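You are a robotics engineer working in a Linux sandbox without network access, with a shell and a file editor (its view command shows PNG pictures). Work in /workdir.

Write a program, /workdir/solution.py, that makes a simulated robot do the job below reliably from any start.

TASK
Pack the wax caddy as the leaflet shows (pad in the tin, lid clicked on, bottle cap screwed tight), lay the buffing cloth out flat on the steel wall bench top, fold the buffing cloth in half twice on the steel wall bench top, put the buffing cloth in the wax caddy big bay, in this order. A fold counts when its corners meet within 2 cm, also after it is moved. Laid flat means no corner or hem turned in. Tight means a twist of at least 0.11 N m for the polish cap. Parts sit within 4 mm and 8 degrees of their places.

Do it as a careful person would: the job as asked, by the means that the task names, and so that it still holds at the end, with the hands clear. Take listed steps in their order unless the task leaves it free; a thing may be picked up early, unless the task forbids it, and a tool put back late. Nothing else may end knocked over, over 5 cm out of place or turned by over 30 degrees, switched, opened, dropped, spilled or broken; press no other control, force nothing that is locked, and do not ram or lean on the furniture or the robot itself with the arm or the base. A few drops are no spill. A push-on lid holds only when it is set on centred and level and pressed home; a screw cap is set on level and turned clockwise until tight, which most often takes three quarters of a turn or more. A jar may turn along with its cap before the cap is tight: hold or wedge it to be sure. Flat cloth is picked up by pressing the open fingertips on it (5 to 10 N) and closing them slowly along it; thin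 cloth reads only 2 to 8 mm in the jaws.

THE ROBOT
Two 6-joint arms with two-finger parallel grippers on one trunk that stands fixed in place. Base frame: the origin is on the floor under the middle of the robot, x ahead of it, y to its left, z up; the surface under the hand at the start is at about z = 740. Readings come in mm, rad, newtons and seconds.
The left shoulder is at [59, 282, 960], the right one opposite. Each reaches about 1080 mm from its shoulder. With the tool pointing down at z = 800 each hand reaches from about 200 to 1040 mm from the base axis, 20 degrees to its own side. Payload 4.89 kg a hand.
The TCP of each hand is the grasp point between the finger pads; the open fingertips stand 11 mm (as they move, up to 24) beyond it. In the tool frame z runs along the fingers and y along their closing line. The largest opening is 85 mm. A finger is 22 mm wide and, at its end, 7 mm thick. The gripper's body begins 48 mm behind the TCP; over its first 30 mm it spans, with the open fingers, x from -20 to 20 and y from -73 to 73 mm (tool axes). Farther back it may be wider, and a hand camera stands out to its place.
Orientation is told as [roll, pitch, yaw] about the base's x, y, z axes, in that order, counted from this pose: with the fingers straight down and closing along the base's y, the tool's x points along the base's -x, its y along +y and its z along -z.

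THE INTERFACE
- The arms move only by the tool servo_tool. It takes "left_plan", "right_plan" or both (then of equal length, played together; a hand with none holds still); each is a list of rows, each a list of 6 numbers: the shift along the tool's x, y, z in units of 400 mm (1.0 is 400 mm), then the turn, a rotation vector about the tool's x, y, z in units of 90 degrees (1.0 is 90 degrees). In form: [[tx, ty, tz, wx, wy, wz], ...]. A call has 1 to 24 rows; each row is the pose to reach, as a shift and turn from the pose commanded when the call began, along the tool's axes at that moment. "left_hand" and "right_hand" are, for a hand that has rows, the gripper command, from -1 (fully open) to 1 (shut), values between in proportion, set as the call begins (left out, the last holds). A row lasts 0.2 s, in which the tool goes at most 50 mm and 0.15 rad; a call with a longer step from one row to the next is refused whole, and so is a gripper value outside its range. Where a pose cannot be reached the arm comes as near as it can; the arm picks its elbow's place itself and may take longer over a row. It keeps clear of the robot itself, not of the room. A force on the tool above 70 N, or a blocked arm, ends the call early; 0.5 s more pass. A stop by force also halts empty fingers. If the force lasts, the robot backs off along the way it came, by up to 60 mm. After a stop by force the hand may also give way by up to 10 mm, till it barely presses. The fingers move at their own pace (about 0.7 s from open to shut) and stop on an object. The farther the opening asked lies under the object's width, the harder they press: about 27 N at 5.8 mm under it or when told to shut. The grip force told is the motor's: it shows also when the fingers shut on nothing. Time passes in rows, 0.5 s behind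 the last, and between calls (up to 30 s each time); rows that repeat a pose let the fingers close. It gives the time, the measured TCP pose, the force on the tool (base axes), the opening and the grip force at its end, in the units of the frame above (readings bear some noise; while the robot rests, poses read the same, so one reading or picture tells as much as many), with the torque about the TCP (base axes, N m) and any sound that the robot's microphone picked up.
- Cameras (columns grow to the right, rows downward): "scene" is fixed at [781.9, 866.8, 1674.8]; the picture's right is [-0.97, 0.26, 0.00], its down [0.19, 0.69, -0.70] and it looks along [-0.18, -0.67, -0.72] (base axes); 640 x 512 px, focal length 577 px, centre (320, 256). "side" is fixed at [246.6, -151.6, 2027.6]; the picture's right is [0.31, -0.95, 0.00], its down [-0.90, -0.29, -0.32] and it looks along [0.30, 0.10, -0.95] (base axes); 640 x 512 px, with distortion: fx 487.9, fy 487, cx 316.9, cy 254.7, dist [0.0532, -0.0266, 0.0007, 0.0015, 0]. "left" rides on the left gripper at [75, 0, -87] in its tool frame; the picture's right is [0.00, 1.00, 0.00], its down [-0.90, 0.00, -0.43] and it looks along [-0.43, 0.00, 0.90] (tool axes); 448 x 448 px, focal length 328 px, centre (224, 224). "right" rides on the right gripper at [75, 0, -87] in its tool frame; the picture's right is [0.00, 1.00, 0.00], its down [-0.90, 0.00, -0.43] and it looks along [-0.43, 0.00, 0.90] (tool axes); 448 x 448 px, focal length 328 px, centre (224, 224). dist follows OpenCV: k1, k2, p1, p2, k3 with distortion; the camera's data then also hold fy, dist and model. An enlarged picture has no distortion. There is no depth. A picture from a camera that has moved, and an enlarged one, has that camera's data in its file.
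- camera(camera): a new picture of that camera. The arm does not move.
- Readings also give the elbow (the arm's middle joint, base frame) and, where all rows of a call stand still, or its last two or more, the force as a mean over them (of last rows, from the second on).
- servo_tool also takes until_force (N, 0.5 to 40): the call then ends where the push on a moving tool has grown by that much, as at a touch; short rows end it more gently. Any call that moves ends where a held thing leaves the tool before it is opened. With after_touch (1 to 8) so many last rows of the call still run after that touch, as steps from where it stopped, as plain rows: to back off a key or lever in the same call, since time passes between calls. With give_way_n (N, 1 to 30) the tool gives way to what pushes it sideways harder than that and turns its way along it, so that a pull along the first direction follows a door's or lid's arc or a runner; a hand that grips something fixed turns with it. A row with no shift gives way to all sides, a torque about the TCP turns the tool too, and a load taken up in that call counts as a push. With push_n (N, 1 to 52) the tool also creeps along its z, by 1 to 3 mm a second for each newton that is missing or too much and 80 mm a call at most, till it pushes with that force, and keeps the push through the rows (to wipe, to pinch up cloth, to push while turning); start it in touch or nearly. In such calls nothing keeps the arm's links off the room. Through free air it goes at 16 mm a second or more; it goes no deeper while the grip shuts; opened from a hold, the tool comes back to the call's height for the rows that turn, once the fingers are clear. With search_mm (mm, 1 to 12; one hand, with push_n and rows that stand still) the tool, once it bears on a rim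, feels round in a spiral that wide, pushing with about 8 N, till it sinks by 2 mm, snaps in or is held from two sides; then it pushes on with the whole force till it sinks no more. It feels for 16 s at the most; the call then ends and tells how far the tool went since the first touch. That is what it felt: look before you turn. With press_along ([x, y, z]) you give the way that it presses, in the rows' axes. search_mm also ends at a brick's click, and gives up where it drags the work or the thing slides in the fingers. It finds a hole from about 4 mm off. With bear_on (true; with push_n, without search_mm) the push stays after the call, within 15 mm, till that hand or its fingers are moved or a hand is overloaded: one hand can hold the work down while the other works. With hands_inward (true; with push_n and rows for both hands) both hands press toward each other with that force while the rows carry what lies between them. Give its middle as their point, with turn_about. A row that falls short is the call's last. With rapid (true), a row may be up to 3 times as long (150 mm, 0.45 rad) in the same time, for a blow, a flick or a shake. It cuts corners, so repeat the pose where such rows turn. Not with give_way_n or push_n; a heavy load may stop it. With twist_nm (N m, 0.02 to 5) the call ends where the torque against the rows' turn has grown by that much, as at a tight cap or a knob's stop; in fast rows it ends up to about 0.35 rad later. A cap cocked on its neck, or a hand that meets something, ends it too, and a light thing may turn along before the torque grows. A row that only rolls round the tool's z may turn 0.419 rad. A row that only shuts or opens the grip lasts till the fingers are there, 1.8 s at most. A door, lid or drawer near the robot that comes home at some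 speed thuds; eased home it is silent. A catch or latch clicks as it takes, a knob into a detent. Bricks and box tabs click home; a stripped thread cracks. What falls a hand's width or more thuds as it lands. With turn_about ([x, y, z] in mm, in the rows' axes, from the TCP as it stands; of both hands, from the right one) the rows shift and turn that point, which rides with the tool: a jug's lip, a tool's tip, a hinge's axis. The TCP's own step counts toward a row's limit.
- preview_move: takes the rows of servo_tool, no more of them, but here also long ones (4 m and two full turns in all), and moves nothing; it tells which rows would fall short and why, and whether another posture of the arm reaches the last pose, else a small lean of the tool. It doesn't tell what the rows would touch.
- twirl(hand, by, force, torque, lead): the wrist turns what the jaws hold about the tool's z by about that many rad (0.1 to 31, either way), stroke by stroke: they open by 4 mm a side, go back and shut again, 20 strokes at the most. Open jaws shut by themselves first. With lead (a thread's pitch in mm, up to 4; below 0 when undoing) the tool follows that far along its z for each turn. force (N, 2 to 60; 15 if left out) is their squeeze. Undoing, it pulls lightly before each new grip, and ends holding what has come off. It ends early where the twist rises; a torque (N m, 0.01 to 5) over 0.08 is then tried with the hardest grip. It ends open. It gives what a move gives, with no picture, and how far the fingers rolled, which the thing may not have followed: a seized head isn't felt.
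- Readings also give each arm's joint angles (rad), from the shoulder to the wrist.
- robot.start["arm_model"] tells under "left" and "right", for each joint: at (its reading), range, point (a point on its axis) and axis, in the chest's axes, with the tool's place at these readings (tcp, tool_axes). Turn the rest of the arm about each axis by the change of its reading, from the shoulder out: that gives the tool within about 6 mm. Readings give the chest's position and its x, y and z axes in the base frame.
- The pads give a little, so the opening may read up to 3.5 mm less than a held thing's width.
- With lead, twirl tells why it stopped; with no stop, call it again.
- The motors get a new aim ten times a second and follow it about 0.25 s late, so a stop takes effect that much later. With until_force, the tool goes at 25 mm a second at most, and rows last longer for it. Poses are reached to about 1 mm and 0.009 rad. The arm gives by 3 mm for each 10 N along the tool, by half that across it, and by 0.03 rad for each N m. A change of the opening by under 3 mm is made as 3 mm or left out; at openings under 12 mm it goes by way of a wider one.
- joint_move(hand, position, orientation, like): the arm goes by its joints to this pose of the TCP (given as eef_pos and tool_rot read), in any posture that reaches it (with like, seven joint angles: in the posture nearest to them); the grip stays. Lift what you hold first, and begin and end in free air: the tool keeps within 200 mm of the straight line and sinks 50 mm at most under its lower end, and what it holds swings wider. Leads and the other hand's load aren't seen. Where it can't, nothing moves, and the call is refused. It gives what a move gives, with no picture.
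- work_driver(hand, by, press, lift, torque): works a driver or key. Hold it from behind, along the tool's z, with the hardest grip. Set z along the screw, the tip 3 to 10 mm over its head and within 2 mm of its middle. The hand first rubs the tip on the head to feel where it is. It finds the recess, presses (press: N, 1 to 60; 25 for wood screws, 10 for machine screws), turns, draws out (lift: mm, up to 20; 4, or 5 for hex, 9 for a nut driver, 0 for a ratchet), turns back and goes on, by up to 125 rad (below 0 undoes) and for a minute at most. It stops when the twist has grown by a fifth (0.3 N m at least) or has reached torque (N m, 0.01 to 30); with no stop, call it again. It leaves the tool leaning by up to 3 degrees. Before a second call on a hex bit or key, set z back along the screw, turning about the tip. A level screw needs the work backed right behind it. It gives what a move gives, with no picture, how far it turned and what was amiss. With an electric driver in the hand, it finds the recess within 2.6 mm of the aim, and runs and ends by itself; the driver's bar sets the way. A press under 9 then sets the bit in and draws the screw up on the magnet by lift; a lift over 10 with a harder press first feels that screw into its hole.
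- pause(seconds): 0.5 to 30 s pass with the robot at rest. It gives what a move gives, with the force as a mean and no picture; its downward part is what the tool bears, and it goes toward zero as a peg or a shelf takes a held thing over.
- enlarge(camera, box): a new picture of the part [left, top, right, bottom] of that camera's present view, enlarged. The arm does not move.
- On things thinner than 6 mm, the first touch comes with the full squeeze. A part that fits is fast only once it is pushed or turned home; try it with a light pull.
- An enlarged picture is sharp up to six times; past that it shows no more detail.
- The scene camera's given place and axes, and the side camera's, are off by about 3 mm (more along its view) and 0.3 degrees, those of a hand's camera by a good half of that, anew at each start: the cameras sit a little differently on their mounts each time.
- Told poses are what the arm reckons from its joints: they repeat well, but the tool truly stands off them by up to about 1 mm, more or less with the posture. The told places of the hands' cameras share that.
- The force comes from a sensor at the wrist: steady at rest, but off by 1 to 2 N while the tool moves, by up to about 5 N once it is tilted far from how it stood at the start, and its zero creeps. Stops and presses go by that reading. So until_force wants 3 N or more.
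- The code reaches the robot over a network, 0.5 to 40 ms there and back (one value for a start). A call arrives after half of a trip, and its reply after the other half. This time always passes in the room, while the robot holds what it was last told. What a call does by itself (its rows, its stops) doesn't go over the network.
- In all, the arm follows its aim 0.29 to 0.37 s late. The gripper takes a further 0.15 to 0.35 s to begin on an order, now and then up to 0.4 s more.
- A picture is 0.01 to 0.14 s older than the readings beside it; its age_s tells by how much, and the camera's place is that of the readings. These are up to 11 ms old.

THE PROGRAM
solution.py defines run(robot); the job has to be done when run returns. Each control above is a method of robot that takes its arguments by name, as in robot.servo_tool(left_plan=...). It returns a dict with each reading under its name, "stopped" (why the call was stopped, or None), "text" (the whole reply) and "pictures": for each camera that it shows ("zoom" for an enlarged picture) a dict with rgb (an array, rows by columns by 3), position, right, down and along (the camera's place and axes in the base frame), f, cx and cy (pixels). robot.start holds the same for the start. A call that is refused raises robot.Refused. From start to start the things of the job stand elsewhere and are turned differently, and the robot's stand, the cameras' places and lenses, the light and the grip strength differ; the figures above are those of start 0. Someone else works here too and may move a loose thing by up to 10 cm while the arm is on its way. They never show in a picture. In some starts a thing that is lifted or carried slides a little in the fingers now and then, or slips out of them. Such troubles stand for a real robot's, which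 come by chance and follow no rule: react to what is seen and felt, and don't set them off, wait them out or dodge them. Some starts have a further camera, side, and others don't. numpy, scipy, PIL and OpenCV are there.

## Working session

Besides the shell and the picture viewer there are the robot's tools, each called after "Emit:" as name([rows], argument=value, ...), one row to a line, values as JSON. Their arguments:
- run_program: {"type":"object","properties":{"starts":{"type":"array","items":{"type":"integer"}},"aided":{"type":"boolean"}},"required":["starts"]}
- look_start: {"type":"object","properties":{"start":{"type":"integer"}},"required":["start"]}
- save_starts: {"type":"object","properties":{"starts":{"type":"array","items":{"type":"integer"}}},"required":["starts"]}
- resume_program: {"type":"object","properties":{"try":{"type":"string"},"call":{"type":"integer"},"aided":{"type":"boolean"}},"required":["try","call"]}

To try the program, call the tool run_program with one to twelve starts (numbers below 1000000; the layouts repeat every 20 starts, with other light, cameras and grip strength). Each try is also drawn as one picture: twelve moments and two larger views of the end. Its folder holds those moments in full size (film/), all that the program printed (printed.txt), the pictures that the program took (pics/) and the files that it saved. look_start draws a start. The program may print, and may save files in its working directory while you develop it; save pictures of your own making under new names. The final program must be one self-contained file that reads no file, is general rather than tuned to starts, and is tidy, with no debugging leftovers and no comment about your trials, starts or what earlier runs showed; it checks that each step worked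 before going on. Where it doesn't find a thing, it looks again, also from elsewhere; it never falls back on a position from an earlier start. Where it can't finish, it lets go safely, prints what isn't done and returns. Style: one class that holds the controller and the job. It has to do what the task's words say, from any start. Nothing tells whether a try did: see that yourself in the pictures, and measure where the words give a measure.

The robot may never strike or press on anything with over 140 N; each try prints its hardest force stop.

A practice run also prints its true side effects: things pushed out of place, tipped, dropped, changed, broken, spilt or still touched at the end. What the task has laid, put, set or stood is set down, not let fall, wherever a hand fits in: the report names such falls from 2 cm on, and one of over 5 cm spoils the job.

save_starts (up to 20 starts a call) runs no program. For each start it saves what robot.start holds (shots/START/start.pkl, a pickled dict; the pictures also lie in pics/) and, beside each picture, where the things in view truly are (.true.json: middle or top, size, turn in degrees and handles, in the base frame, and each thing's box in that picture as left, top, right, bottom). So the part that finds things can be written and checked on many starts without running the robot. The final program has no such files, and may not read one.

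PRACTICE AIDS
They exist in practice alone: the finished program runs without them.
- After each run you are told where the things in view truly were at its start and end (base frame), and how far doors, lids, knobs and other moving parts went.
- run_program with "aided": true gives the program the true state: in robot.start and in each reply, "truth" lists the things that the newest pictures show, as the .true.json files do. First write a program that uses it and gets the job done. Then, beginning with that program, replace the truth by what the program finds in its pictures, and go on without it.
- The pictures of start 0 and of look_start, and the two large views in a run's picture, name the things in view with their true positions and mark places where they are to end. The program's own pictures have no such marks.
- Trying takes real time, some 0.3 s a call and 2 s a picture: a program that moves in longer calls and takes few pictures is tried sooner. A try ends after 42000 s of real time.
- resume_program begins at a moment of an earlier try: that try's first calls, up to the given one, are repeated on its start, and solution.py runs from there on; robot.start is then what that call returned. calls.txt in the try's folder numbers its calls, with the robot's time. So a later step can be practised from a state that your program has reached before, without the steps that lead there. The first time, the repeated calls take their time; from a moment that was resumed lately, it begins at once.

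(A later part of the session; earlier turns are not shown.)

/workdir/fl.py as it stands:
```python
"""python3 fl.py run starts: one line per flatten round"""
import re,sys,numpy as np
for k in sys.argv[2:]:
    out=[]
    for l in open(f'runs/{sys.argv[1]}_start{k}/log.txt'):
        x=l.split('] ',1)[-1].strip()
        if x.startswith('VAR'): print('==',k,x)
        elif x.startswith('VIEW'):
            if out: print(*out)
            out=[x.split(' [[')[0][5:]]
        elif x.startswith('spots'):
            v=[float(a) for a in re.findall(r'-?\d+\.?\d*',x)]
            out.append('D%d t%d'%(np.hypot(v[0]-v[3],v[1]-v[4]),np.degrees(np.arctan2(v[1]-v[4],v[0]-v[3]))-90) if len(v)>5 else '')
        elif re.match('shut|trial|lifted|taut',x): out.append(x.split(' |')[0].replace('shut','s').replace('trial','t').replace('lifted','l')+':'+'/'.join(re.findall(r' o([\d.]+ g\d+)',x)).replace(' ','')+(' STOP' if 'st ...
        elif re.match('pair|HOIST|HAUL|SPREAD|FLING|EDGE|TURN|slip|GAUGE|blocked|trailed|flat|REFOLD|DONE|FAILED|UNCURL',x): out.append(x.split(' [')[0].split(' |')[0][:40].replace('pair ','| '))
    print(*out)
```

Emit:
run_program(starts=[106,108,112,113,114,115,116,117,118,119,132,138], aided=true)

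```text
start 106: the program ran to its end; ended at 669 s after 474 calls; force stops 0; side effects: none; picture: runs/057_start106/film.png
truly, at the start (base frame, mm): paste wax tin middle [650.0, -6.0, 759.0], turned -145.0 degrees; polish bottle middle [304.0, 206.0, 784.0], turned -78.0 degrees; detail brush middle [589.0, 395.0, 778.0], turned 1.0 degrees; applicator pad middle [488.0, 105.0, 748.0], turned -40.0 degrees; wax tin lid middle [442.0, 279.0, 752.0], turned -15.0 degrees; polish cap middle [374.0, 361.0, 748.0], turned -137.0 degrees; buffing cloth middle [724.0, 301.0, 754.0], its own corners [[763.0, 344.0, 741.0], [825.0, 285.0, 763.0], [630.0, 220.0, 742.0], [684.0, 373.0, 741.0]], 31% lying open; steel wall bench top top [580.0, -45.0, 740.0], turned -90.0 degrees; wax caddy big bay top [591.0, -380.0, 744.0], turned -90.0 degrees; wax caddy middle [630.0, -380.0, 755.0], turned -90.0 degrees; leaflet middle [871.0, -34.0, 873.0], turned -91.0 degrees
truly, at the end (base frame, mm): paste wax tin middle [272.0, -570.0, 759.0], turned -146.0 degrees; polish bottle middle [352.0, 505.0, 784.0], turned -79.0 degrees; detail brush middle [423.0, 506.0, 778.0], turned 4.0 degrees; applicator pad middle [357.0, 426.0, 748.0], turned -38.0 degrees; wax tin lid middle [286.0, 436.0, 752.0], turned -9.0 degrees; polish cap middle [275.0, 372.0, 753.0], turned -140.0 degrees; buffing cloth middle [518.0, 37.0, 743.0], its own corners [[382.0, -118.0, 745.0], [471.0, 115.0, 743.0], [638.0, 200.0, 741.0], [676.0, -88.0, 742.0]], 89% lying open; steel wall bench top top [580.0, -45.0, 740.0], turned -90.0 degrees; wax caddy big bay top [591.0, -380.0, 744.0], turned -90.0 degrees; wax caddy middle [630.0, -380.0, 755.0], turned -90.0 degrees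; leaflet middle [871.0, -34.0, 873.0], turned -91.0 degrees

start 108: the program ran to its end; ended at 297 s after 213 calls; force stops 0; side effects: none; picture: runs/057_start108/film.png
truly, at the start (base frame, mm): paste wax tin middle [434.0, 392.0, 759.0], turned -81.0 degrees; polish bottle middle [491.0, 96.0, 784.0], turned 167.0 degrees; detail brush middle [313.0, 238.0, 778.0], turned 140.0 degrees; applicator pad middle [411.0, 183.0, 748.0], turned 99.0 degrees; wax tin lid middle [619.0, 190.0, 752.0], turned -25.0 degrees; polish cap middle [449.0, 531.0, 748.0], turned 170.0 degrees; buffing cloth middle [703.0, 472.0, 756.0], its own corners [[739.0, 510.0, 741.0], [790.0, 442.0, 757.0], [601.0, 416.0, 741.0], [704.0, 565.0, 741.0]], 31% lying open; steel wall bench top top [580.0, 55.0, 740.0], turned -90.0 degrees; wax caddy big bay top [591.0, -280.0, 744.0], turned -90.0 degrees; wax caddy middle [630.0, -280.0, 755.0], turned -90.0 degrees; leaflet middle [828.0, 82.0, 873.0], turned -85.0 degrees
truly, at the end (base frame, mm): paste wax tin middle [416.0, 608.0, 759.0], turned -78.0 degrees; polish bottle middle [277.0, 592.0, 784.0], turned 169.0 degrees; detail brush middle [346.0, 606.0, 778.0], turned 143.0 degrees; applicator pad middle [416.0, 535.0, 748.0], turned 102.0 degrees; wax tin lid middle [344.0, 536.0, 752.0], turned 20.0 degrees; polish cap middle [450.0, 531.0, 748.0], turned 169.0 degrees; buffing cloth middle [461.0, 102.0, 741.0], its own corners [[606.0, -48.0, 742.0], [310.0, -42.0, 742.0], [316.0, 254.0, 741.0], [611.0, 246.0, 743.0]], 100% lying open; steel wall bench top top [580.0, 55.0, 740.0], turned -90.0 degrees; wax caddy big bay top [591.0, -280.0, 744.0], turned -90.0 degrees; wax caddy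 middle [630.0, -280.0, 755.0], turned -90.0 degrees; leaflet middle [828.0, 82.0, 873.0], turned -85.0 degrees

start 112: the program ran to its end; ended at 575 s after 401 calls; force stops 0; side effects: none; picture: runs/057_start112/film.png
truly, at the start (base frame, mm): paste wax tin middle [504.0, 243.0, 759.0], turned -33.0 degrees; polish bottle middle [634.0, 72.0, 784.0], turned -168.0 degrees; detail brush middle [578.0, 231.0, 778.0], turned 54.0 degrees; applicator pad middle [687.0, -42.0, 748.0], turned 147.0 degrees; wax tin lid middle [533.0, -160.0, 752.0], turned 23.0 degrees; polish cap middle [523.0, 24.0, 748.0], turned -83.0 degrees; buffing cloth middle [779.0, 271.0, 755.0], its own corners [[820.0, 312.0, 741.0], [888.0, 264.0, 761.0], [696.0, 204.0, 742.0], [711.0, 327.0, 741.0]], 30% lying open; steel wall bench top top [680.0, -95.0, 740.0], turned -90.0 degrees; wax caddy big bay top [691.0, -430.0, 744.0], turned -90.0 degrees
truly, at the end (base frame, mm): paste wax tin middle [520.0, 455.0, 759.0], turned -38.0 degrees; polish bottle middle [379.0, 457.0, 784.0], turned -169.0 degrees; detail brush middle [448.0, 454.0, 778.0], turned 57.0 degrees; applicator pad middle [438.0, -622.0, 748.0], turned 147.0 degrees; wax tin lid middle [377.0, -624.0, 752.0], turned 24.0 degrees; polish cap middle [373.0, 385.0, 748.0], turned -81.0 degrees; buffing cloth middle [729.0, 9.0, 749.0], its own corners [[772.0, 151.0, 741.0], [803.0, -91.0, 744.0], [759.0, -146.0, 743.0], [772.0, 51.0, 741.0]], 39% lying open; steel wall bench top top [680.0, -95.0, 740.0], turned -90.0 degrees; wax caddy big bay top [691.0, -430.0, 744.0], turned -90.0 degrees; leaflet middle [909.0, -89.0, 873.0], turned -89.0 degrees

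start 113: the program ran to its end; ended at 524 s after 404 calls; force stops 4, the hardest at 80 N; side effects: none; picture: runs/057_start113/film.png
truly, at the start (base frame, mm): paste wax tin middle [456.0, -11.0, 759.0], turned -91.0 degrees; polish bottle middle [615.0, 4.0, 784.0], turned -109.0 degrees; detail brush middle [616.0, 484.0, 778.0], turned 80.0 degrees; applicator pad middle [602.0, 265.0, 748.0], turned -20.0 degrees; wax tin lid middle [512.0, 79.0, 752.0], turned 156.0 degrees; polish cap middle [733.0, 83.0, 748.0], turned 71.0 degrees; buffing cloth middle [810.0, 313.0, 755.0], its own corners [[852.0, 398.0, 741.0], [908.0, 325.0, 759.0], [739.0, 238.0, 741.0], [780.0, 383.0, 742.0]], 30% lying open; steel wall bench top top [680.0, -45.0, 740.0], turned -90.0 degrees; wax caddy big bay top [691.0, -380.0, 744.0], turned -90.0 degrees; wax caddy middle [730.0, -380.0, 755.0], turned -90.0 degrees; leaflet middle [934.0, -34.0, 873.0], turned -92.0 degrees
truly, at the end (base frame, mm): paste wax tin middle [442.0, -566.0, 759.0], turned -93.0 degrees; polish bottle middle [369.0, -569.0, 784.0], turned -108.0 degrees; detail brush middle [616.0, 484.0, 778.0], turned 80.0 degrees; applicator pad middle [449.0, 508.0, 748.0], turned -19.0 degrees; wax tin lid middle [382.0, 507.0, 752.0], turned 156.0 degrees; polish cap middle [519.0, 509.0, 748.0], turned 72.0 degrees; buffing cloth middle [575.0, 10.0, 742.0], its own corners [[430.0, -140.0, 741.0], [430.0, 152.0, 742.0], [720.0, 155.0, 741.0], [724.0, -131.0, 744.0]], 99% lying open; steel wall bench top top [680.0, -45.0, 740.0], turned -90.0 degrees; wax caddy big bay top [476.0, -302.0, 744.0], turned -115.0 degrees; wax caddy middle [511.0, -319.0, 755.0], turned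 -115.0 degrees; leaflet middle [934.0, -34.0, 873.0], turned -92.0 degrees

start 114: the program ran to its end; ended at 293 s after 206 calls; force stops 0; side effects: none; picture: runs/057_start114/film.png
truly, at the start (base frame, mm): paste wax tin middle [572.0, 426.0, 759.0], turned -66.0 degrees; polish bottle middle [370.0, 212.0, 784.0], turned 7.0 degrees; detail brush middle [482.0, 69.0, 778.0], turned 33.0 degrees; applicator pad middle [529.0, 209.0, 748.0], turned -164.0 degrees; wax tin lid middle [528.0, -43.0, 752.0], turned 34.0 degrees; polish cap middle [417.0, 120.0, 748.0], turned -172.0 degrees; buffing cloth middle [697.0, 314.0, 754.0], its own corners [[730.0, 356.0, 741.0], [790.0, 302.0, 760.0], [607.0, 227.0, 741.0], [675.0, 401.0, 741.0]], 32% lying open; steel wall bench top top [580.0, -45.0, 740.0], turned -90.0 degrees; wax caddy big bay top [591.0, -380.0, 744.0], turned -90.0 degrees; wax caddy middle [630.0, -380.0, 755.0], turned -90.0 degrees; leaflet middle [782.0, -27.0, 873.0], turned -90.0 degrees
truly, at the end (base frame, mm): paste wax tin middle [572.0, 426.0, 759.0], turned -66.0 degrees; polish bottle middle [280.0, 510.0, 784.0], turned 9.0 degrees; detail brush middle [351.0, 511.0, 778.0], turned 34.0 degrees; applicator pad middle [421.0, 510.0, 748.0], turned -164.0 degrees; wax tin lid middle [280.0, -565.0, 752.0], turned 35.0 degrees; polish cap middle [284.0, 434.0, 748.0], turned -165.0 degrees; buffing cloth middle [434.0, 11.0, 741.0], its own corners [[580.0, -139.0, 742.0], [282.0, -131.0, 743.0], [289.0, 164.0, 741.0], [587.0, 153.0, 742.0]], 99% lying open; steel wall bench top top [580.0, -45.0, 740.0], turned -90.0 degrees; wax caddy big bay top [591.0, -380.0, 744.0], turned -90.0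 degrees; wax caddy middle [630.0, -380.0, 755.0], turned -90.0 degrees; leaflet middle [782.0, -27.0, 873.0], turned -90.0 degrees

start 115: the program ran to its end; ended at 443 s after 334 calls; force stops 1, the hardest at 70 N; side effects: none; picture: runs/057_start115/film.png
truly, at the start (base frame, mm): paste wax tin middle [357.0, 237.0, 759.0], turned 71.0 degrees; polish bottle middle [529.0, -103.0, 784.0], turned 155.0 degrees; detail brush middle [600.0, 249.0, 778.0], turned -139.0 degrees; applicator pad middle [598.0, -201.0, 748.0], turned -73.0 degrees; wax tin lid middle [634.0, 73.0, 752.0], turned -75.0 degrees; polish cap middle [471.0, 186.0, 748.0], turned 110.0 degrees; buffing cloth middle [832.0, 261.0, 754.0], its own corners [[864.0, 307.0, 741.0], [932.0, 271.0, 755.0], [759.0, 172.0, 742.0], [762.0, 339.0, 741.0]], 34% lying open; steel wall bench top top [680.0, -95.0, 740.0], turned -90.0 degrees; wax caddy big bay top [691.0, -430.0, 744.0], turned -90.0 degrees; wax caddy middle [730.0, -430.0, 755.0], turned -90.0 degrees
truly, at the end (base frame, mm): paste wax tin middle [522.0, 456.0, 759.0], turned 82.0 degrees; polish bottle middle [438.0, -619.0, 784.0], turned 154.0 degrees; detail brush middle [378.0, 454.0, 778.0], turned -142.0 degrees; applicator pad middle [507.0, -619.0, 748.0], turned -74.0 degrees; wax tin lid middle [381.0, 386.0, 752.0], turned -74.0 degrees; polish cap middle [447.0, 385.0, 748.0], turned 102.0 degrees; buffing cloth middle [515.0, 35.0, 742.0], its own corners [[673.0, 170.0, 741.0], [652.0, -121.0, 743.0], [357.0, -102.0, 741.0], [381.0, 192.0, 746.0]], 99% lying open; steel wall bench top top [680.0, -95.0, 740.0], turned -90.0 degrees; wax caddy big bay top [691.0, -430.0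, 744.0], turned -90.0 degrees

start 116: the program ran to its end; ended at 646 s after 475 calls; force stops 0; side effects: none; picture: runs/057_start116/film.png
truly, at the start (base frame, mm): paste wax tin middle [390.0, 90.0, 759.0], turned -141.0 degrees; polish bottle middle [397.0, 353.0, 784.0], turned -170.0 degrees; detail brush middle [406.0, 175.0, 778.0], turned -149.0 degrees; applicator pad middle [581.0, 107.0, 748.0], turned -98.0 degrees; wax tin lid middle [497.0, 33.0, 752.0], turned 34.0 degrees; polish cap middle [483.0, 145.0, 748.0], turned -101.0 degrees; buffing cloth middle [722.0, 420.0, 756.0], its own corners [[801.0, 490.0, 741.0], [815.0, 385.0, 758.0], [606.0, 362.0, 741.0], [727.0, 507.0, 741.0]], 31% lying open; steel wall bench top top [580.0, 5.0, 740.0], turned -90.0 degrees; wax caddy big bay top [591.0, -330.0, 744.0], turned -90.0 degrees; wax caddy middle [630.0, -330.0, 755.0], turned -90.0 degrees; leaflet middle [805.0, 26.0, 873.0], turned -92.0 degrees
truly, at the end (base frame, mm): paste wax tin middle [350.0, 489.0, 759.0], turned 169.0 degrees; polish bottle middle [351.0, 570.0, 784.0], turned -169.0 degrees; detail brush middle [420.0, 555.0, 778.0], turned -146.0 degrees; applicator pad middle [284.0, 411.0, 748.0], turned -108.0 degrees; wax tin lid middle [417.0, 487.0, 752.0], turned 34.0 degrees; polish cap middle [502.0, 116.0, 748.0], turned -131.0 degrees; buffing cloth middle [477.0, 17.0, 743.0], its own corners [[631.0, -123.0, 741.0], [338.0, -113.0, 741.0], [321.0, 155.0, 741.0], [613.0, 171.0, 741.0]], 96% lying open; steel wall bench top top [580.0, 5.0, 740.0], turned -90.0 degrees; wax caddy big bay top [591.0, -330.0, 744.0], turned -90.0 degrees; leaflet middle [805.0, 26.0, 873.0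], turned -92.0 degrees; wax caddy middle [630.0, -330.0, 755.0], turned -90.0 degrees

start 117: the program ran to its end; ended at 528 s after 372 calls; force stops 0; side effects: none; picture: runs/057_start117/film.png
truly, at the start (base frame, mm): paste wax tin middle [315.0, 226.0, 759.0], turned -13.0 degrees; polish bottle middle [381.0, 89.0, 784.0], turned -30.0 degrees; detail brush middle [553.0, -55.0, 778.0], turned 151.0 degrees; applicator pad middle [484.0, 33.0, 748.0], turned 39.0 degrees; wax tin lid middle [482.0, 159.0, 752.0], turned 117.0 degrees; polish cap middle [477.0, 271.0, 748.0], turned -117.0 degrees; buffing cloth middle [750.0, 304.0, 754.0], its own corners [[784.0, 355.0, 741.0], [851.0, 304.0, 755.0], [657.0, 223.0, 741.0], [699.0, 378.0, 741.0]], 31% lying open; steel wall bench top top [580.0, -45.0, 740.0], turned -90.0 degrees; wax caddy big bay top [591.0, -380.0, 744.0], turned -90.0 degrees; wax caddy middle [630.0, -380.0, 755.0], turned -90.0 degrees; leaflet middle [859.0, 15.0, 873.0], turned -95.0 degrees
truly, at the end (base frame, mm): paste wax tin middle [348.0, 506.0, 759.0], turned -11.0 degrees; polish bottle middle [277.0, 505.0, 784.0], turned -33.0 degrees; detail brush middle [268.0, -570.0, 778.0], turned 146.0 degrees; applicator pad middle [278.0, 440.0, 748.0], turned 34.0 degrees; wax tin lid middle [418.0, 504.0, 752.0], turned 117.0 degrees; polish cap middle [416.0, 435.0, 748.0], turned -122.0 degrees; buffing cloth middle [449.0, 28.0, 742.0], its own corners [[593.0, 173.0, 741.0], [597.0, -117.0, 744.0], [301.0, -121.0, 741.0], [303.0, 174.0, 741.0]], 98% lying open; steel wall bench top top [580.0, -45.0, 740.0], turned -90.0 degrees; wax caddy big bay top [591.0, -380.0, 744.0],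 turned -90.0 degrees; wax caddy middle [630.0, -380.0, 755.0], turned -90.0 degrees; leaflet middle [859.0, 15.0, 873.0], turned -95.0 degrees

start 118: the program ran to its end; ended at 516 s after 375 calls; force stops 0; side effects: none; picture: runs/057_start118/film.png
truly, at the start (base frame, mm): paste wax tin middle [320.0, 237.0, 759.0], turned 85.0 degrees; polish bottle middle [487.0, 449.0, 784.0], turned -90.0 degrees; detail brush middle [359.0, 311.0, 778.0], turned 103.0 degrees; applicator pad middle [695.0, 40.0, 748.0], turned -94.0 degrees; wax tin lid middle [352.0, -2.0, 752.0], turned -88.0 degrees; polish cap middle [461.0, -25.0, 748.0], turned 28.0 degrees; buffing cloth middle [647.0, 357.0, 755.0], its own corners [[679.0, 415.0, 741.0], [747.0, 368.0, 759.0], [571.0, 273.0, 741.0], [628.0, 433.0, 748.0]], 31% lying open; steel wall bench top top [580.0, 5.0, 740.0], turned -90.0 degrees; wax caddy big bay top [591.0, -330.0, 744.0], turned -90.0 degrees; wax caddy middle [630.0, -330.0, 755.0], turned -90.0 degrees; leaflet middle [860.0, 94.0, 873.0], turned -86.0 degrees
truly, at the end (base frame, mm): paste wax tin middle [380.0, 487.0, 759.0], turned 83.0 degrees; polish bottle middle [281.0, 558.0, 784.0], turned -90.0 degrees; detail brush middle [352.0, 557.0, 778.0], turned 101.0 degrees; applicator pad middle [285.0, 430.0, 748.0], turned -94.0 degrees; wax tin lid middle [274.0, -518.0, 752.0], turned -78.0 degrees; polish cap middle [596.0, 4.0, 749.0], turned 168.0 degrees; buffing cloth middle [466.0, 92.0, 743.0], its own corners [[607.0, -58.0, 741.0], [620.0, 224.0, 741.0], [330.0, 247.0, 751.0], [311.0, -44.0, 743.0]], 98% lying open; steel wall bench top top [580.0, 5.0, 740.0], turned -90.0 degrees;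 wax caddy big bay top [591.0, -330.0, 744.0], turned -90.0 degrees; wax caddy middle [630.0, -330.0, 755.0], turned -90.0 degrees; leaflet middle [860.0, 94.0, 873.0], turned -86.0 degrees

start 119: the program ran to its end; ended at 407 s after 306 calls; force stops 0; side effects: none; picture: runs/057_start119/film.png
truly, at the start (base frame, mm): paste wax tin middle [517.0, 154.0, 759.0], turned 170.0 degrees; polish bottle middle [335.0, 163.0, 784.0], turned 176.0 degrees; detail brush middle [423.0, 234.0, 778.0], turned 117.0 degrees; applicator pad middle [672.0, 44.0, 748.0], turned -36.0 degrees; wax tin lid middle [581.0, -56.0, 752.0], turned 124.0 degrees; polish cap middle [535.0, 450.0, 748.0], turned -15.0 degrees; buffing cloth middle [708.0, 355.0, 755.0], its own corners [[755.0, 401.0, 741.0], [800.0, 330.0, 763.0], [601.0, 277.0, 741.0], [707.0, 441.0, 741.0]], 31% lying open; steel wall bench top top [580.0, -45.0, 740.0], turned -90.0 degrees; wax caddy big bay top [591.0, -380.0, 744.0], turned -90.0 degrees; leaflet middle [838.0, 11.0, 873.0], turned -95.0 degrees; wax caddy middle [630.0, -380.0, 755.0], turned -90.0 degrees
truly, at the end (base frame, mm): paste wax tin middle [418.0, 508.0, 759.0], turned 169.0 degrees; polish bottle middle [278.0, 507.0, 784.0], turned 171.0 degrees; detail brush middle [349.0, 506.0, 778.0], turned 120.0 degrees; applicator pad middle [279.0, 437.0, 748.0], turned -29.0 degrees; wax tin lid middle [268.0, -564.0, 752.0], turned 122.0 degrees; polish cap middle [535.0, 450.0, 748.0], turned -15.0 degrees; buffing cloth middle [513.0, -8.0, 742.0], its own corners [[663.0, 137.0, 742.0], [658.0, -156.0, 743.0], [364.0, -154.0, 741.0], [368.0, 139.0, 741.0]], 99% lying open; steel wall bench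 top top [580.0, -45.0, 740.0], turned -90.0 degrees; wax caddy big bay top [591.0, -380.0, 744.0], turned -90.0 degrees; leaflet middle [838.0, 11.0, 873.0], turned -95.0 degrees; wax caddy middle [630.0, -380.0, 755.0], turned -90.0 degrees

start 132: the program ran to its end; ended at 562 s after 386 calls; force stops 1, the hardest at 100 N; side effects: none; picture: runs/057_start132/film.png
truly, at the start (base frame, mm): paste wax tin middle [504.0, 243.0, 759.0], turned -33.0 degrees; polish bottle middle [634.0, 72.0, 784.0], turned -168.0 degrees; detail brush middle [578.0, 231.0, 778.0], turned 54.0 degrees; applicator pad middle [687.0, -42.0, 748.0], turned 147.0 degrees; wax tin lid middle [533.0, -160.0, 752.0], turned 23.0 degrees; polish cap middle [523.0, 24.0, 748.0], turned -83.0 degrees; buffing cloth middle [779.0, 271.0, 755.0], its own corners [[820.0, 312.0, 741.0], [888.0, 264.0, 761.0], [696.0, 204.0, 742.0], [711.0, 327.0, 741.0]], 30% lying open; steel wall bench top top [680.0, -95.0, 740.0], turned -90.0 degrees; wax caddy big bay top [691.0, -430.0, 744.0], turned -90.0 degrees; wax caddy middle [730.0, -430.0, 755.0], turned -90.0 degrees; leaflet middle [909.0, -89.0, 873.0], turned -89.0 degrees
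truly, at the end (base frame, mm): paste wax tin middle [519.0, 457.0, 759.0], turned -34.0 degrees; polish bottle middle [379.0, 463.0, 784.0], turned -169.0 degrees; detail brush middle [449.0, 456.0, 778.0], turned 57.0 degrees; applicator pad middle [436.0, -617.0, 748.0], turned 146.0 degrees; wax tin lid middle [371.0, -620.0, 752.0], turned 23.0 degrees; polish cap middle [381.0, 379.0, 748.0], turned -81.0 degrees; buffing cloth middle [407.0, -30.0, 750.0], its own corners [[371.0, 144.0, 741.0], [480.0, -40.0, 748.0], [335.0, -90.0, 741.0], [408.0, -47.0, 741.0]], 32% lying open; steel wall bench top top [680.0, -95.0, 740.0], turned -90.0 degrees; wax caddy big bay top [691.0, -430.0, 744.0], turned -90.0 degrees

start 138: the program ran to its end; ended at 587 s after 423 calls; force stops 1, the hardest at 116 N; side effects: none; picture: runs/057_start138/film.png
truly, at the start (base frame, mm): paste wax tin middle [320.0, 237.0, 759.0], turned 85.0 degrees; polish bottle middle [487.0, 449.0, 784.0], turned -90.0 degrees; detail brush middle [359.0, 311.0, 778.0], turned 103.0 degrees; applicator pad middle [695.0, 40.0, 748.0], turned -94.0 degrees; wax tin lid middle [352.0, -2.0, 752.0], turned -88.0 degrees; polish cap middle [461.0, -25.0, 748.0], turned 28.0 degrees; buffing cloth middle [647.0, 357.0, 755.0], its own corners [[679.0, 415.0, 741.0], [747.0, 368.0, 759.0], [571.0, 273.0, 741.0], [628.0, 433.0, 748.0]], 31% lying open; steel wall bench top top [580.0, 5.0, 740.0], turned -90.0 degrees; wax caddy big bay top [591.0, -330.0, 744.0], turned -90.0 degrees; wax caddy middle [630.0, -330.0, 755.0], turned -90.0 degrees; leaflet middle [860.0, 94.0, 873.0], turned -86.0 degrees
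truly, at the end (base frame, mm): paste wax tin middle [421.0, 559.0, 759.0], turned 83.0 degrees; polish bottle middle [279.0, 556.0, 784.0], turned -90.0 degrees; detail brush middle [350.0, 553.0, 778.0], turned 101.0 degrees; applicator pad middle [286.0, 426.0, 748.0], turned -17.0 degrees; wax tin lid middle [273.0, -520.0, 752.0], turned -87.0 degrees; polish cap middle [465.0, 33.0, 748.0], turned -40.0 degrees; buffing cloth middle [538.0, 18.0, 744.0], its own corners [[688.0, 157.0, 741.0], [666.0, -125.0, 744.0], [400.0, -127.0, 741.0], [397.0, 156.0, 745.0]], 90% lying open; steel wall bench top top [580.0, 5.0, 740.0], turned -90.0 degrees; wax caddy big bay top [591.0, -330.0, 744.0], turned -90.0 degrees; leaflet middle [860.0, 94.0, 873.0], turned -86.0 degrees; wax caddy middle [630.0, -330.0, 755.0], turned -90.0 degrees
```

```bash
cd /workdir && sed -i 's/UNCURL/UNCURL|SPOIL|FLAT/; s/x.split(. \[.)\[0\].split(. |.)\[0\]\[:40\]/re.sub(r"[\\[\\]\\x27,]","",x.split(" |")[0])[:44]/' fl.py && python3 fl.py 057 106 108 112 113 114 115 116 117 118 119 132 138 | sed -E 's/ (s|t|l):[0-9./g]+//g; s/GAUGE.*//; s/ STOP//; s/side ([0-9]+) dent /s\1 d/; s/( [0-9.]+(T[0-9])?){1,2} \|/ |/' | cut -c1-165
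```

```text
== 106 VAR False
slip stop
p13 0.305 0.31 795.0 0.5T3 4.1 7.0 | 18.5 1 HOIST 682.4 373.5 0.5  trailed 0.7 0.7
p18 0.347 0.36 796.0 | 6.7 -1 SPREAD D195 t-32 taut 263:2.4g36/2.4g35 FLING pull
p23 0.496 0.5 778.0 0.2T2 0.8T3 5.2 | 7.8 1 SPREAD D212 t43 taut 269:2.4g35/2.9g35 FLING pull
p28 0.591 0.6 774.0 0.8T3 1.1T2 | 2.7 -1 SPREAD D203 t51 taut 200:2.4g35/2.4g30 FLING pull
p33 0.787 0.78 767.0 0.7T2 0.9T3 3.8 5.4 8.0 HAUL
p38 0.920 0.92 760.0 0.7T2 1.2T3 2.8 4.7 7.7 flat? s226 d3 5 37B 50B 5 UNCURL  421.8 -149.9  561.8 -145.5 
p48 0.907 0.91 755.0 0.6T2 0.9T3 2.4T0 3.6 5.3 flat? s249 d8 6 44B 14 5 UNCURL 408.9 117.6 548.7 128.5 
p58 0.926 0.92 753.0 0.6T2 0.8T3 2.3T1 2.6T0 5.5 flat? s273 d4 4 17 14 6 HAUL
p63 0.981 0.98 749.0 0.7T2 1.0T3 1.2T1 2.1T0 flat? s287 d2 5 8 10 4 FLAT 1 D228 t5 taut 213:2.9g10/2.9g12 SPOIL -1 left
p69 0.937 0.94 754.0 0.7T3 0.7T2 1.5T0 2.9 5.1 flat? s232 d3 3 57B 5 5 UNCURL 372.2 144.6 512.  147.5 
p79 0.891 0.89 755.0 0.4T3 0.9T2 1.7T0 5.3 5.5 flat? s205 d3 4 75B 12 5 UNCURL 362.3 150.5 501.7 160.5 
p89 0.894 0.89 754.0 0.5T3 0.9T2 1.9T0 5.0 5.9 flat? s204 d3 4 73B 12 5 UNCURL 353.5 159.2 493.2 172.2  FAILED Unfinished(dev time limit) Traceback 
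== 108 VAR False
p13 0.301 0.31 804.0 0.5T3 4.6 6.6T1 | 64.6 -1 HOIST 702.1 563.5 0.5  trailed 0.7 0.7
p18 0.328 0.34 798.0 0.7T1 0.9T3 4.1 | 2.5 -1 SPREAD D228 t-41 taut 344:2.0g27/2.3g27 FLING pull
p23 0.371 0.38 781.0 0.5T3 0.7T2 1.1T1 | 2.4 1 SPREAD D203 t34 taut 213:2.6g5/3.3g4 FLING pull
p28 0.883 0.88 774.0 0.8T2 1.6T0 1.8T1 2.1T3 flat? s244 d11 14 10 17 12 HAUL
p33 0.977 0.98 754.0 0.9T2 0.9T0 1.2T3 1.8T1 flat? s288 d2 7 4 8 6 FLAT 1 D237 t-6 taut 214:3.3g5/2.6g5 SPOIL -1 left knot 
p39 0.996 1.0 747.0 0.9T2 1.2T0 1.2T3 2.1T1 flat? s293 d1 6 4 9 6 FLAT 2 DONE
== 112 VAR True
p13 0.298 0.3 788.0 3.6T3 4.0 4.2 | 28.8 1 HOIST 710.2 326.3 3.6  trailed 0.7 0.7
p18 0.264 0.27 792.0 4.6 4.6 5.0 | 13.8 1 HOIST 584.5  44.8 4.6  trailed -0.7 -0.7
p23 0.292 0.3 793.0 1.5 3.5 4.1 | 8.1 -1 HOIST 489.2  42.  1.5 
p28 0.306 0.32 794.0 2.3 3.1 3.6 | 10.2 -1 SPREAD D152 t-12 taut 189:2.4g16/1.9g12 FLING swing
p33 0.316 0.33 778.0 1.5T1 3.5 3.5 | 9.0 -1 SPREAD D192 t6 taut 174:2.4g38/2.9g16 FLING pull
p38 0.287 0.29 785.0 0.6 1.7T1 3.2 | 3.5 -1 SPREAD D180 t14
p43 0.263 0.27 781.0 0.5 4.0 4.5 | 12.5 1 HOIST 680.1 123.7 0.5  trailed 0.7 0.7
p48 0.275 0.28 778.0 3.9 4.7 5.1 | 17.2 -1 HOIST 585.8  25.1 3.9  trailed -0.7 -0.7
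p53 0.218 0.22 790.0 1.8 5.7 8.5 | 19.9 -1 HOIST 559.  -28.5 1.8  trailed -0.7  0.7
p58 0.237 0.24 788.0 2.9 4.3 4.9 | 11.3 -1 SPREAD D184 t31 taut 221:2.9g38/2.4g38 FLING edge
p63 0.368 0.38 786.0 3.2 3.7 | 9.3 -1 SPREAD D237 t3
p68 0.351 0.36 786.0 3.5 4.8 7.9 | 13.0 1 SPREAD D169 t30 taut 148:1.9g38/1.9g39 FLING pull
p73 0.347 0.36 787.0 0.2T1 1.4T2 4.5 | 6.1 -1 SPREAD D179 t-2
p78 0.347 0.36 777.0 0.9T2 1.5T1 2.6 | 9.5 -1 SPREAD D176 t-10 taut 206:3.2g38/1.6g32 FLING pull FAILED Unfinished(dev time limit) Traceback 
== 113 VAR False
p13 0.297 0.3 806.0 0.8T3 3.3 5.7 | 45.5 1 HOIST 779.8 381.6 0.8  trailed 0.7 0.7
p18 0.322 0.33 793.0 0.8T3 | 2.8 1 SPREAD D220 t-51 taut 366:2.4g10/2.4g34 FLING pull
p23 0.658 0.67 760.0 0.7T3 1.2T1 | 2.3 -1 SPREAD D229 t45 taut 213:2.4g35/2.4g8 FLING pull
p28 0.947 0.94 761.0 0.8T2 0.9T0 1.7T3 2.1T1 flat? s272 d12 12 4 11 10 HAUL
p33 0.991 1.0 747.0 0.6T2 1.3T0 1.7T3 2.0T1 flat? s287 d2 11 4 8 6 FLAT 1 D228 t-1 taut 213:2.4g34/2.4g35 SPOIL -1 right
p39 0.921 0.92 768.0 0.6T3 0.7T2 1.5T0 5.8 flat? s257 d36 3 19 43B 7 UNCURL  399.8 -147.9  538.5 -163.3 
p49 0.915 0.92 760.0 0.6T3 1.1T2 1.2T0 2.9 6.6 flat? s260 d20 3 9 35 7 UNCURL  368.5 -139.8  515.9 -170.  
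p59 0.901 0.91 765.0 0.6T3 0.9T2 1.4T0 2.3T1 6.2 flat? s247 d31 4 8 41 7 UNCURL  361.4 -146.1  509.8 -180.8 
p69 0.892 0.89 765.0 0.7T3 1.0T2 1.6T0 3.5T1 7.0 flat? s245 d31 4 10 43 8 UNCURL  354.6 -151.8  604.1 -230.5  slip stop
p79 0.928 0.91 780.0 0.7T3 0.7T2 1.1T0 3.2 6.8 flat? s276 d7 4 5 16 9 HAUL
p84 0.927 0.91 780.0 0.6T3 0.7T2 1.4T0 3.1 6.8 flat? s276 d8 4 5 | 1.4 -1 SPREAD D234 t73 taut 213:2.9g9/2.4g34 FLING swing
p89 0.944 0.94 752.0 0.5T2 1.9T3 2.7T0 3.3T1 flat? s276 d3 6 21 12 9 HAUL
p94 0.981 0.99 749.0 0.3T2 1.6T1 2.0T3 2.9T0 flat? s286 d4 5 10 10 10 FLAT 2 DONE
== 114 VAR False
p13 0.311 0.32 805.0 0.6T3 5.8 6.0 | 13.5 1 HOIST 676.2 402.8 0.6  trailed 0.7 0.7
p18 0.342 0.35 805.0 0.6T1 1.2T3 | 6.3 -1 SPREAD D260 t-48 taut 360:3.3g3/3.6g6 FLING pull
p23 0.726 0.71 773.0 0.7T2 0.8T1 | 1.6 1 SPREAD D234 t38 taut 213:2.3g21/3.3g2 FLING pull
p28 0.950 0.95 766.0 0.9T2 1.1T3 1.1T1 1.2T0 flat? s272 d4 6 8 12 7 HAUL
p33 0.995 0.99 748.0 0.8T2 0.9T3 0.9T1 1.1T0 flat? s288 d2 5 4 8 7 FLAT 1 D236 t4 taut 213:2.3g21/2.6g9 SPOIL -1 left knot 
p39 1.004 0.99 746.0 0.5T2 0.9T3 0.9T1 1.0T0 flat? s292 d3 5 1 5 4 FLAT 2 DONE
== 115 VAR True
slip stop
p13 0.334 0.34 794.0 0.4T3 5.9 6.6 | 37.0 1 HOIST 763.2 337.2 0.4  trailed 0.7 0.7
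p18 0.344 0.36 785.0 0.6T1 | 6.9 1 SPREAD D219 t-47 taut 346:2.5g33/2.5g39 FLING pull
p23 0.618 0.64 762.0 0.8T1 1.0T0 2.7T3 | 1.9 -1 SPREAD D228 t-48 taut 213:2.9g11/2.9g12 FLING swing
p28 0.932 0.94 760.0 0.4T2 1.0T0 1.6T1 4.8 flat? s248 d3 6 47B 6 10 HAUL
p33 0.944 0.95 755.0 1.0T2 1.2T0 2.0T1 3.3 4.7 flat? s246 d1 7 35B 8 8 UNCURL 427.7 138.6 567.3 145.5 
p43 0.902 0.92 762.0 1.1T2 1.5T0 1.7T3 2.2T1 flat? s253 d8 7 20 13 11 HAUL
p48 0.978 0.99 748.0 0.5T2 1.1T0 1.2T3 2.0T1 flat? s287 d3 7 8 3 9 FLAT 1 D229 t-3 taut 213:2.5g39/2.5g39 SPOIL -1 right
p54 0.965 0.98 754.0 0.8T2 1.1T0 2.3T1 4.3 6.1 flat? s249 d1 5 48B 5 10 UNCURL 402.7 170.1 542.  163.5 
p64 0.941 0.96 757.0 0.5T2 1.0T3 1.2T0 1.7T1 flat? s269 d12 8 13 5 9 HAUL
p69 0.983 0.99 747.0 0.6T2 1.3T3 1.3T0 2.4T1 flat? s289 d2 6 9 5 11 FLAT 2 DONE
== 116 VAR True
slip stop slip stop slip stop
p13 0.306 0.31 802.0 1.2T3 4.8T0 6.3 | 57.2 -1 HOIST 724.7 507.9 1.2  trailed 0.7 0.7
p18 0.309 0.32 796.0 1.1T3 1.9T1 4.5 | 7.2 -1 SPREAD D239 t-51
p23 0.302 0.31 793.0 1.4T3 3.4T1 3.6 | 9.2 1 SPREAD D227 t-43 taut 328:2.4g9/3.1g19 FLING pull
p28 0.578 0.58 763.0 0.7T0 0.8T3 2.6T1 | 1.6 -1 SPREAD D219 t42 taut 213:2.4g19/2.4g19 FLING swing
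p33 0.886 0.89 763.0 0.6T2 0.6T0 0.9T3 3.8 4.4 flat? s263 d12 6 8 30 3 HAUL
p38 0.915 0.91 759.0 0.7T0 0.8T3 1.0T2 3.5 flat? s278 d12 6 5 21 4 HAUL
p43 0.930 0.93 759.0 0.4T0 0.6T3 0.7T2 2.9 3.9 flat? s275 d11 3 5 22 2 UNCURL  378.1 -105.9 640.3 -93.5 
p53 0.923 0.93 759.0 0.8T3 0.9T0 1.0T2 3.7 flat? s281 d8 5 7 15 8 HAUL
p58 0.943 0.95 759.0 0.7T0 1.0T2 1.1T3 3.3 flat? s280 d4 6 7 | 1.9 -1 SPREAD D230 t1 taut 213:2.4g19/2.9g6 FLING edge
p63 0.934 0.93 759.0 0.9T3 0.9T2 1.6T0 4.3T1 flat? s280 d9 6 4 21 6 HAUL
p68 0.941 0.95 759.0 0.4T2 0.7T3 1.7T0 3.6 flat? s282 d9 5 3 19 6 HAUL
p73 0.951 0.96 759.0 0.2T2 0.9T3 1.2T0 3.2 flat? s278 d5 5 2 19 5 UNCURL 370.5 -96.6 632.8 -98.5 
p83 0.895 0.9 762.0 0.4T2 0.9T3 1.4T0 3.7 4.6 flat? s260 d17 4 6 20 12 HAUL
p88 0.938 0.95 759.0 0.7T2 0.8T3 1.4T0 3.3 flat? s279 d10 4 4 15 8 UNCURL  320.3 -119.8  582.  -108.2 
p98 0.908 0.91 761.0 0.5T2 0.9T3 1.3T0 3.5 7.1 flat? s265 d15 6 4 20 10 HAUL
p103 0.939 0.94 758.0 0.8T2 1.0T3 1.5T0 3.8 5.4 flat? s281 d10 5 5 15 8 UNCURL  283.3 -141.5  544.5 -120.4 FAILED Unfinished(dev time limit) Traceback 
== 117 VAR True
p13 0.302 0.31 801.0 0.1T3 5.3 | 26.2 1 HOIST 701.2 375.7 0.1  trailed 0.7 0.7
p18 0.326 0.34 797.0 1.1T1 1.3T3 | 3.8 -1 SPREAD D248 t-46 taut 352:2.4g25/2.4g26 FLING pull
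p23 0.641 0.64 761.0 0.5T2 | 1.2 1 SPREAD D231 t-47 taut 213:2.7g6/2.4g23 FLING swing
p28 0.830 0.83 762.0 0.2T3 0.9T2 1.3T1 4.7 6.0 flat? s232 d19 56B -0 8 10 HAUL
p33 0.891 0.9 760.0 0.3T3 1.4T2 1.8T1 4.9 flat? s237 d3 49 5 6 8 UNCURL 639.5 163.8 376.3 165.8 
p43 0.960 0.97 754.0 0.6T3 1.3T0 1.8T2 2.4T1 flat? s275 d5 6 11 7 10 HAUL
p48 0.993 1.0 748.0 0.7T3 0.9T0 1.9T2 2.0T1 flat? s290 d2 5 5 7 8 FLAT 1 D238 t1 taut 213:2.7g7/2.4g25 SPOIL -1 right knot 
p54 0.889 0.88 761.0 0.8T0 1.2T2 1.7T1 3.8 4.2 flat? s257 d11 4 44B 4 8 UNCURL 330.1 151.8 592.8 150.4 
p64 0.906 0.91 757.0 1.3T0 1.5T2 2.1T1 3.1 4.9 flat? s246 d3 6 42B 6 9 UNCURL 338.  154.9 477.7 151.5 
p74 0.947 0.95 752.0 0.5T3 1.0T0 1.2T2 1.8T1 flat? s274 d5 5 6 5 8 HAUL
p79 0.985 0.98 747.0 0.6T3 1.0T0 1.1T2 2.1T1 flat? s288 d1 6 2 5 8 FLAT 2 DONE
== 118 VAR True
p13 0.304 0.31 794.0 5.4 5.7T3 6.4 | 23.6 -1 HOIST 559.8 238.9 5.4  trailed -0.7 -0.7
p18 0.223 0.24 803.0 3.7 6.2 6.4 | 10.9 -1 SPREAD D229 t-47 taut 270:3.3g23/2.4g23 FLING pull
p23 0.318 0.32 772.0 0.5T1 3.1 3.3 | 8.7 1 HOIST 559.4  78.8 0.5  trailed -0.7  0.7
p28 0.497 0.5 781.0 0.3T3 0.6T1 4.7 | 5.6 1 SPREAD D316 t52 taut 359:2.4g23/3.3g7 FLING pull
p33 0.643 0.64 761.0 0.9T3 1.4T1 4.0T0 | 5.5 -1 SPREAD D213 t46 taut 198:2.4g24/2.4g23 FLING swing
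p38 0.797 0.8 777.0 0.9T1 2.0T3 4.1T0 5.8T2 8.2 HAUL
p43 0.962 0.96 759.0 0.8T1 1.4T3 3.2T0 4.2T2 flat? s285 d4 6 19 6 13 HAUL
p48 0.979 0.98 758.0 0.7T1 1.6T3 3.0T0 4.2T2 flat? s282 d3 5 20 10 11 FLAT 1 D238 t-5 taut 213:2.9g5/2.4g23 SPOIL -1 left
p54 0.914 0.91 759.0 0.7T1 1.2T0 1.3T3 5.8 8.0 flat? s262 d8 4 46B 7 7 UNCURL 351.3 203.4 491.  206.5 
p59 0.900 0.89 759.0 0.8T1 1.2T3 1.5T0 5.3 8.2 flat? s250 d7 4 45B 6 7 UNCURL 359.3 217.3 498.2 212.4 
p69 0.884 0.88 760.0 0.7T1 1.1T3 1.1T0 5.0 5.1 flat? s268 d8 11 22 11 5 HAUL
p74 0.984 0.98 759.0 0.7T1 1.4T3 1.8T0 3.5T2 flat? s282 d1 6 16 7 7 FLAT 2 DONE
== 119 VAR True
p13 0.309 0.31 807.0 0.7T3 5.6 6.2 | 29.9 -1 HOIST 703.5 439.8 0.7  trailed 0.7 0.7
p18 0.335 0.34 793.0 1.2T3 4.3 4.7T1 | 7.7 -1 SPREAD D230 t-42 taut 265:2.3g41/2.7g20 FLING pull
p23 0.472 0.48 776.0 1.2T3 2.3T2 2.3T0 | 3.9 1 SPREAD D204 t-20 taut 212:2.7g5/1.7g42 FLING swing
p28 0.947 0.94 755.0 1.0T1 1.1T3 2.1T0 2.5T2 flat? s280 d5 13 9 11 5 HAUL
p33 0.992 0.99 747.0 1.6T1 1.7T3 1.9T0 2.2T2 flat? s289 d3 8 8 9 8 FLAT 1 D238 t-1 taut 213:2.7g6/2.7g9 SPOIL -1 right
p39 0.954 0.95 756.0 0.5T0 1.9T1 2.0T2 3.8 5.4 flat? s252 d3 2 36B 7 18 UNCURL 333.5 141.5 473.3 140.5 
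p49 0.953 0.95 756.0 0.8T0 1.4T3 1.9T2 2.1T1 3.8 flat? s274 d2 2 9 7 18 HAUL
p54 0.977 0.97 756.0 0.6T0 1.2T3 1.3T2 1.6T1 flat? s276 d3 3 6 6 16 UNCURL  575.3 -152.6  435.6 -146.5 
p64 0.956 0.94 752.0 0.2T0 1.3T1 1.3T3 1.6T2 flat? s281 d5 4 6 8 7 HAUL
p69 0.989 0.99 746.0 0.4T0 1.5T3 1.5T1 2.5T2 flat? s293 d3 2 8 10 7 FLAT 2 DONE
== 132 VAR True
p13 0.291 0.3 788.0 2.5 3.8T3 4.4 | 29.8 1 HOIST 835.1 362.  2.5  trailed 0.7 0.7
p18 0.243 0.27 811.0 1.0T1 2.2T2 3.4 | 14.5 -1 HOIST 651.2  15.5 1.0  trailed -0.7 -0.7
p23 0.323 0.34 809.0 | 12.4 -1 SPREAD D220 t-66
p28 0.309 0.33 807.0 1.0T3 | 16.6 -1 HOIST 644.2 -27.1 1.0  trailed  0.7 -0.7
p33 0.304 0.33 795.0 0.8T3 2.4T2 | 8.6 1 SPREAD D199 t46
p38 0.300 0.33 792.0 0.5T3 3.4T2 | 10.0 -1 SPREAD D208 t48 taut 307:2.4g3/2.0g21 FLING pull
p44 0.257 0.27 800.0 0.8T0 2.6 3.8 | 23.4 1 HOIST 720.8 318.1 0.8  trailed 0.7 0.7
p49 0.352 0.38 786.0 0.2T2 2.8 2.9T0 | 7.1 1 SPREAD D215 t-38 taut 256:2.4g7/2.8g9 FLING pull
p54 0.461 0.49 774.0 0.5T2 1.0T0 4.1 | 6.0 1 SPREAD D330 t-12 taut 360:2.4g20/2.4g21 FLING pull
p59 0.316 0.35 760.0 0.8T2 2.2 3.3T0 | 5.9 1 SPREAD D222 t-1
p64 0.326 0.36 768.0 0.5T2 2.2T0 3.7 | 8.6 1 SPREAD D194 t6 taut 185:3.2g21/2.0g21 FLING pull
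p69 0.353 0.38 783.0 0.4T2 1.9T0 2.7 | 2.8 1 SPREAD D228 t-10 taut 221:2.4g21/2.8g21 FLING swing
p74 0.299 0.33 774.0 1.9T0 2.7 3.0T2 | 7.2 1 SPREAD D231 t-3 FAILED Unfinished(dev time limit) Traceback 
== 138 VAR True
p13 0.299 0.31 794.0 5.0 6.3 6.6T3 | 23.8 1 HOIST 560.3 242.4 5.0  trailed -0.7 -0.7
p18 0.273 0.29 809.0 2.4 3.0T0 3.4 | 8.3 1 SPREAD D240 t-45
p23 0.266 0.28 811.0 1.2T0 3.2 4.7 | 9.9 -1 HOIST 568.2  83.1 1.2  trailed 0.7 0.7
p28 0.346 0.36 794.0 1.0T0 1.3T2 2.4 | 4.9 1 SPREAD D238 t-47 slip stop
p33 0.355 0.37 794.0 1.0T2 1.1T0 2.9 | 5.9 1 SPREAD D215 t-45 slip stop
p38 0.356 0.38 794.0 0.5T0 1.0T2 1.9 | 6.8 1 SPREAD D227 t-45
p43 0.356 0.37 790.0 0.5T0 1.6T2 2.6 | 9.4 -1 SPREAD D172 t-18 taut 153:2.4g26/2.4g8 FLING pull
p48 0.464 0.48 782.0 1.3T3 1.4T0 2.5 | 2.9 1 SPREAD D195 t-50 slip stop
p53 0.452 0.47 781.0 0.9T3 1.7 1.8T0 | 10.0 -1 SPREAD D153 t26 blocked
p58 0.451 0.47 781.0 0.6T3 1.4 1.7T0 | 10.0 1 SPREAD D199 t-9
p63 0.457 0.47 781.0 0.7T3 1.2T0 2.1 | 10.7 1 SPREAD D251 t-27 taut 272:2.8g10/4.3g5 FLING pull
p68 0.618 0.63 775.0 1.2T0 1.9T1 | 3.3 -1 SPREAD D215 t55 taut 197:2.4g26/2.4g26 FLING swing
p73 0.759 0.77 765.0 0.4T1 1.0T0 1.6T3 2.5 3.0 HAUL
p78 0.903 0.92 759.0 0.7T0 0.8T1 1.5T3 2.4 flat? s259 d1 2 10 25 10 UNCURL  385.3 -104.7  525.3 -108.5  FAILED Unfinished(dev time limit) Traceback 
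```

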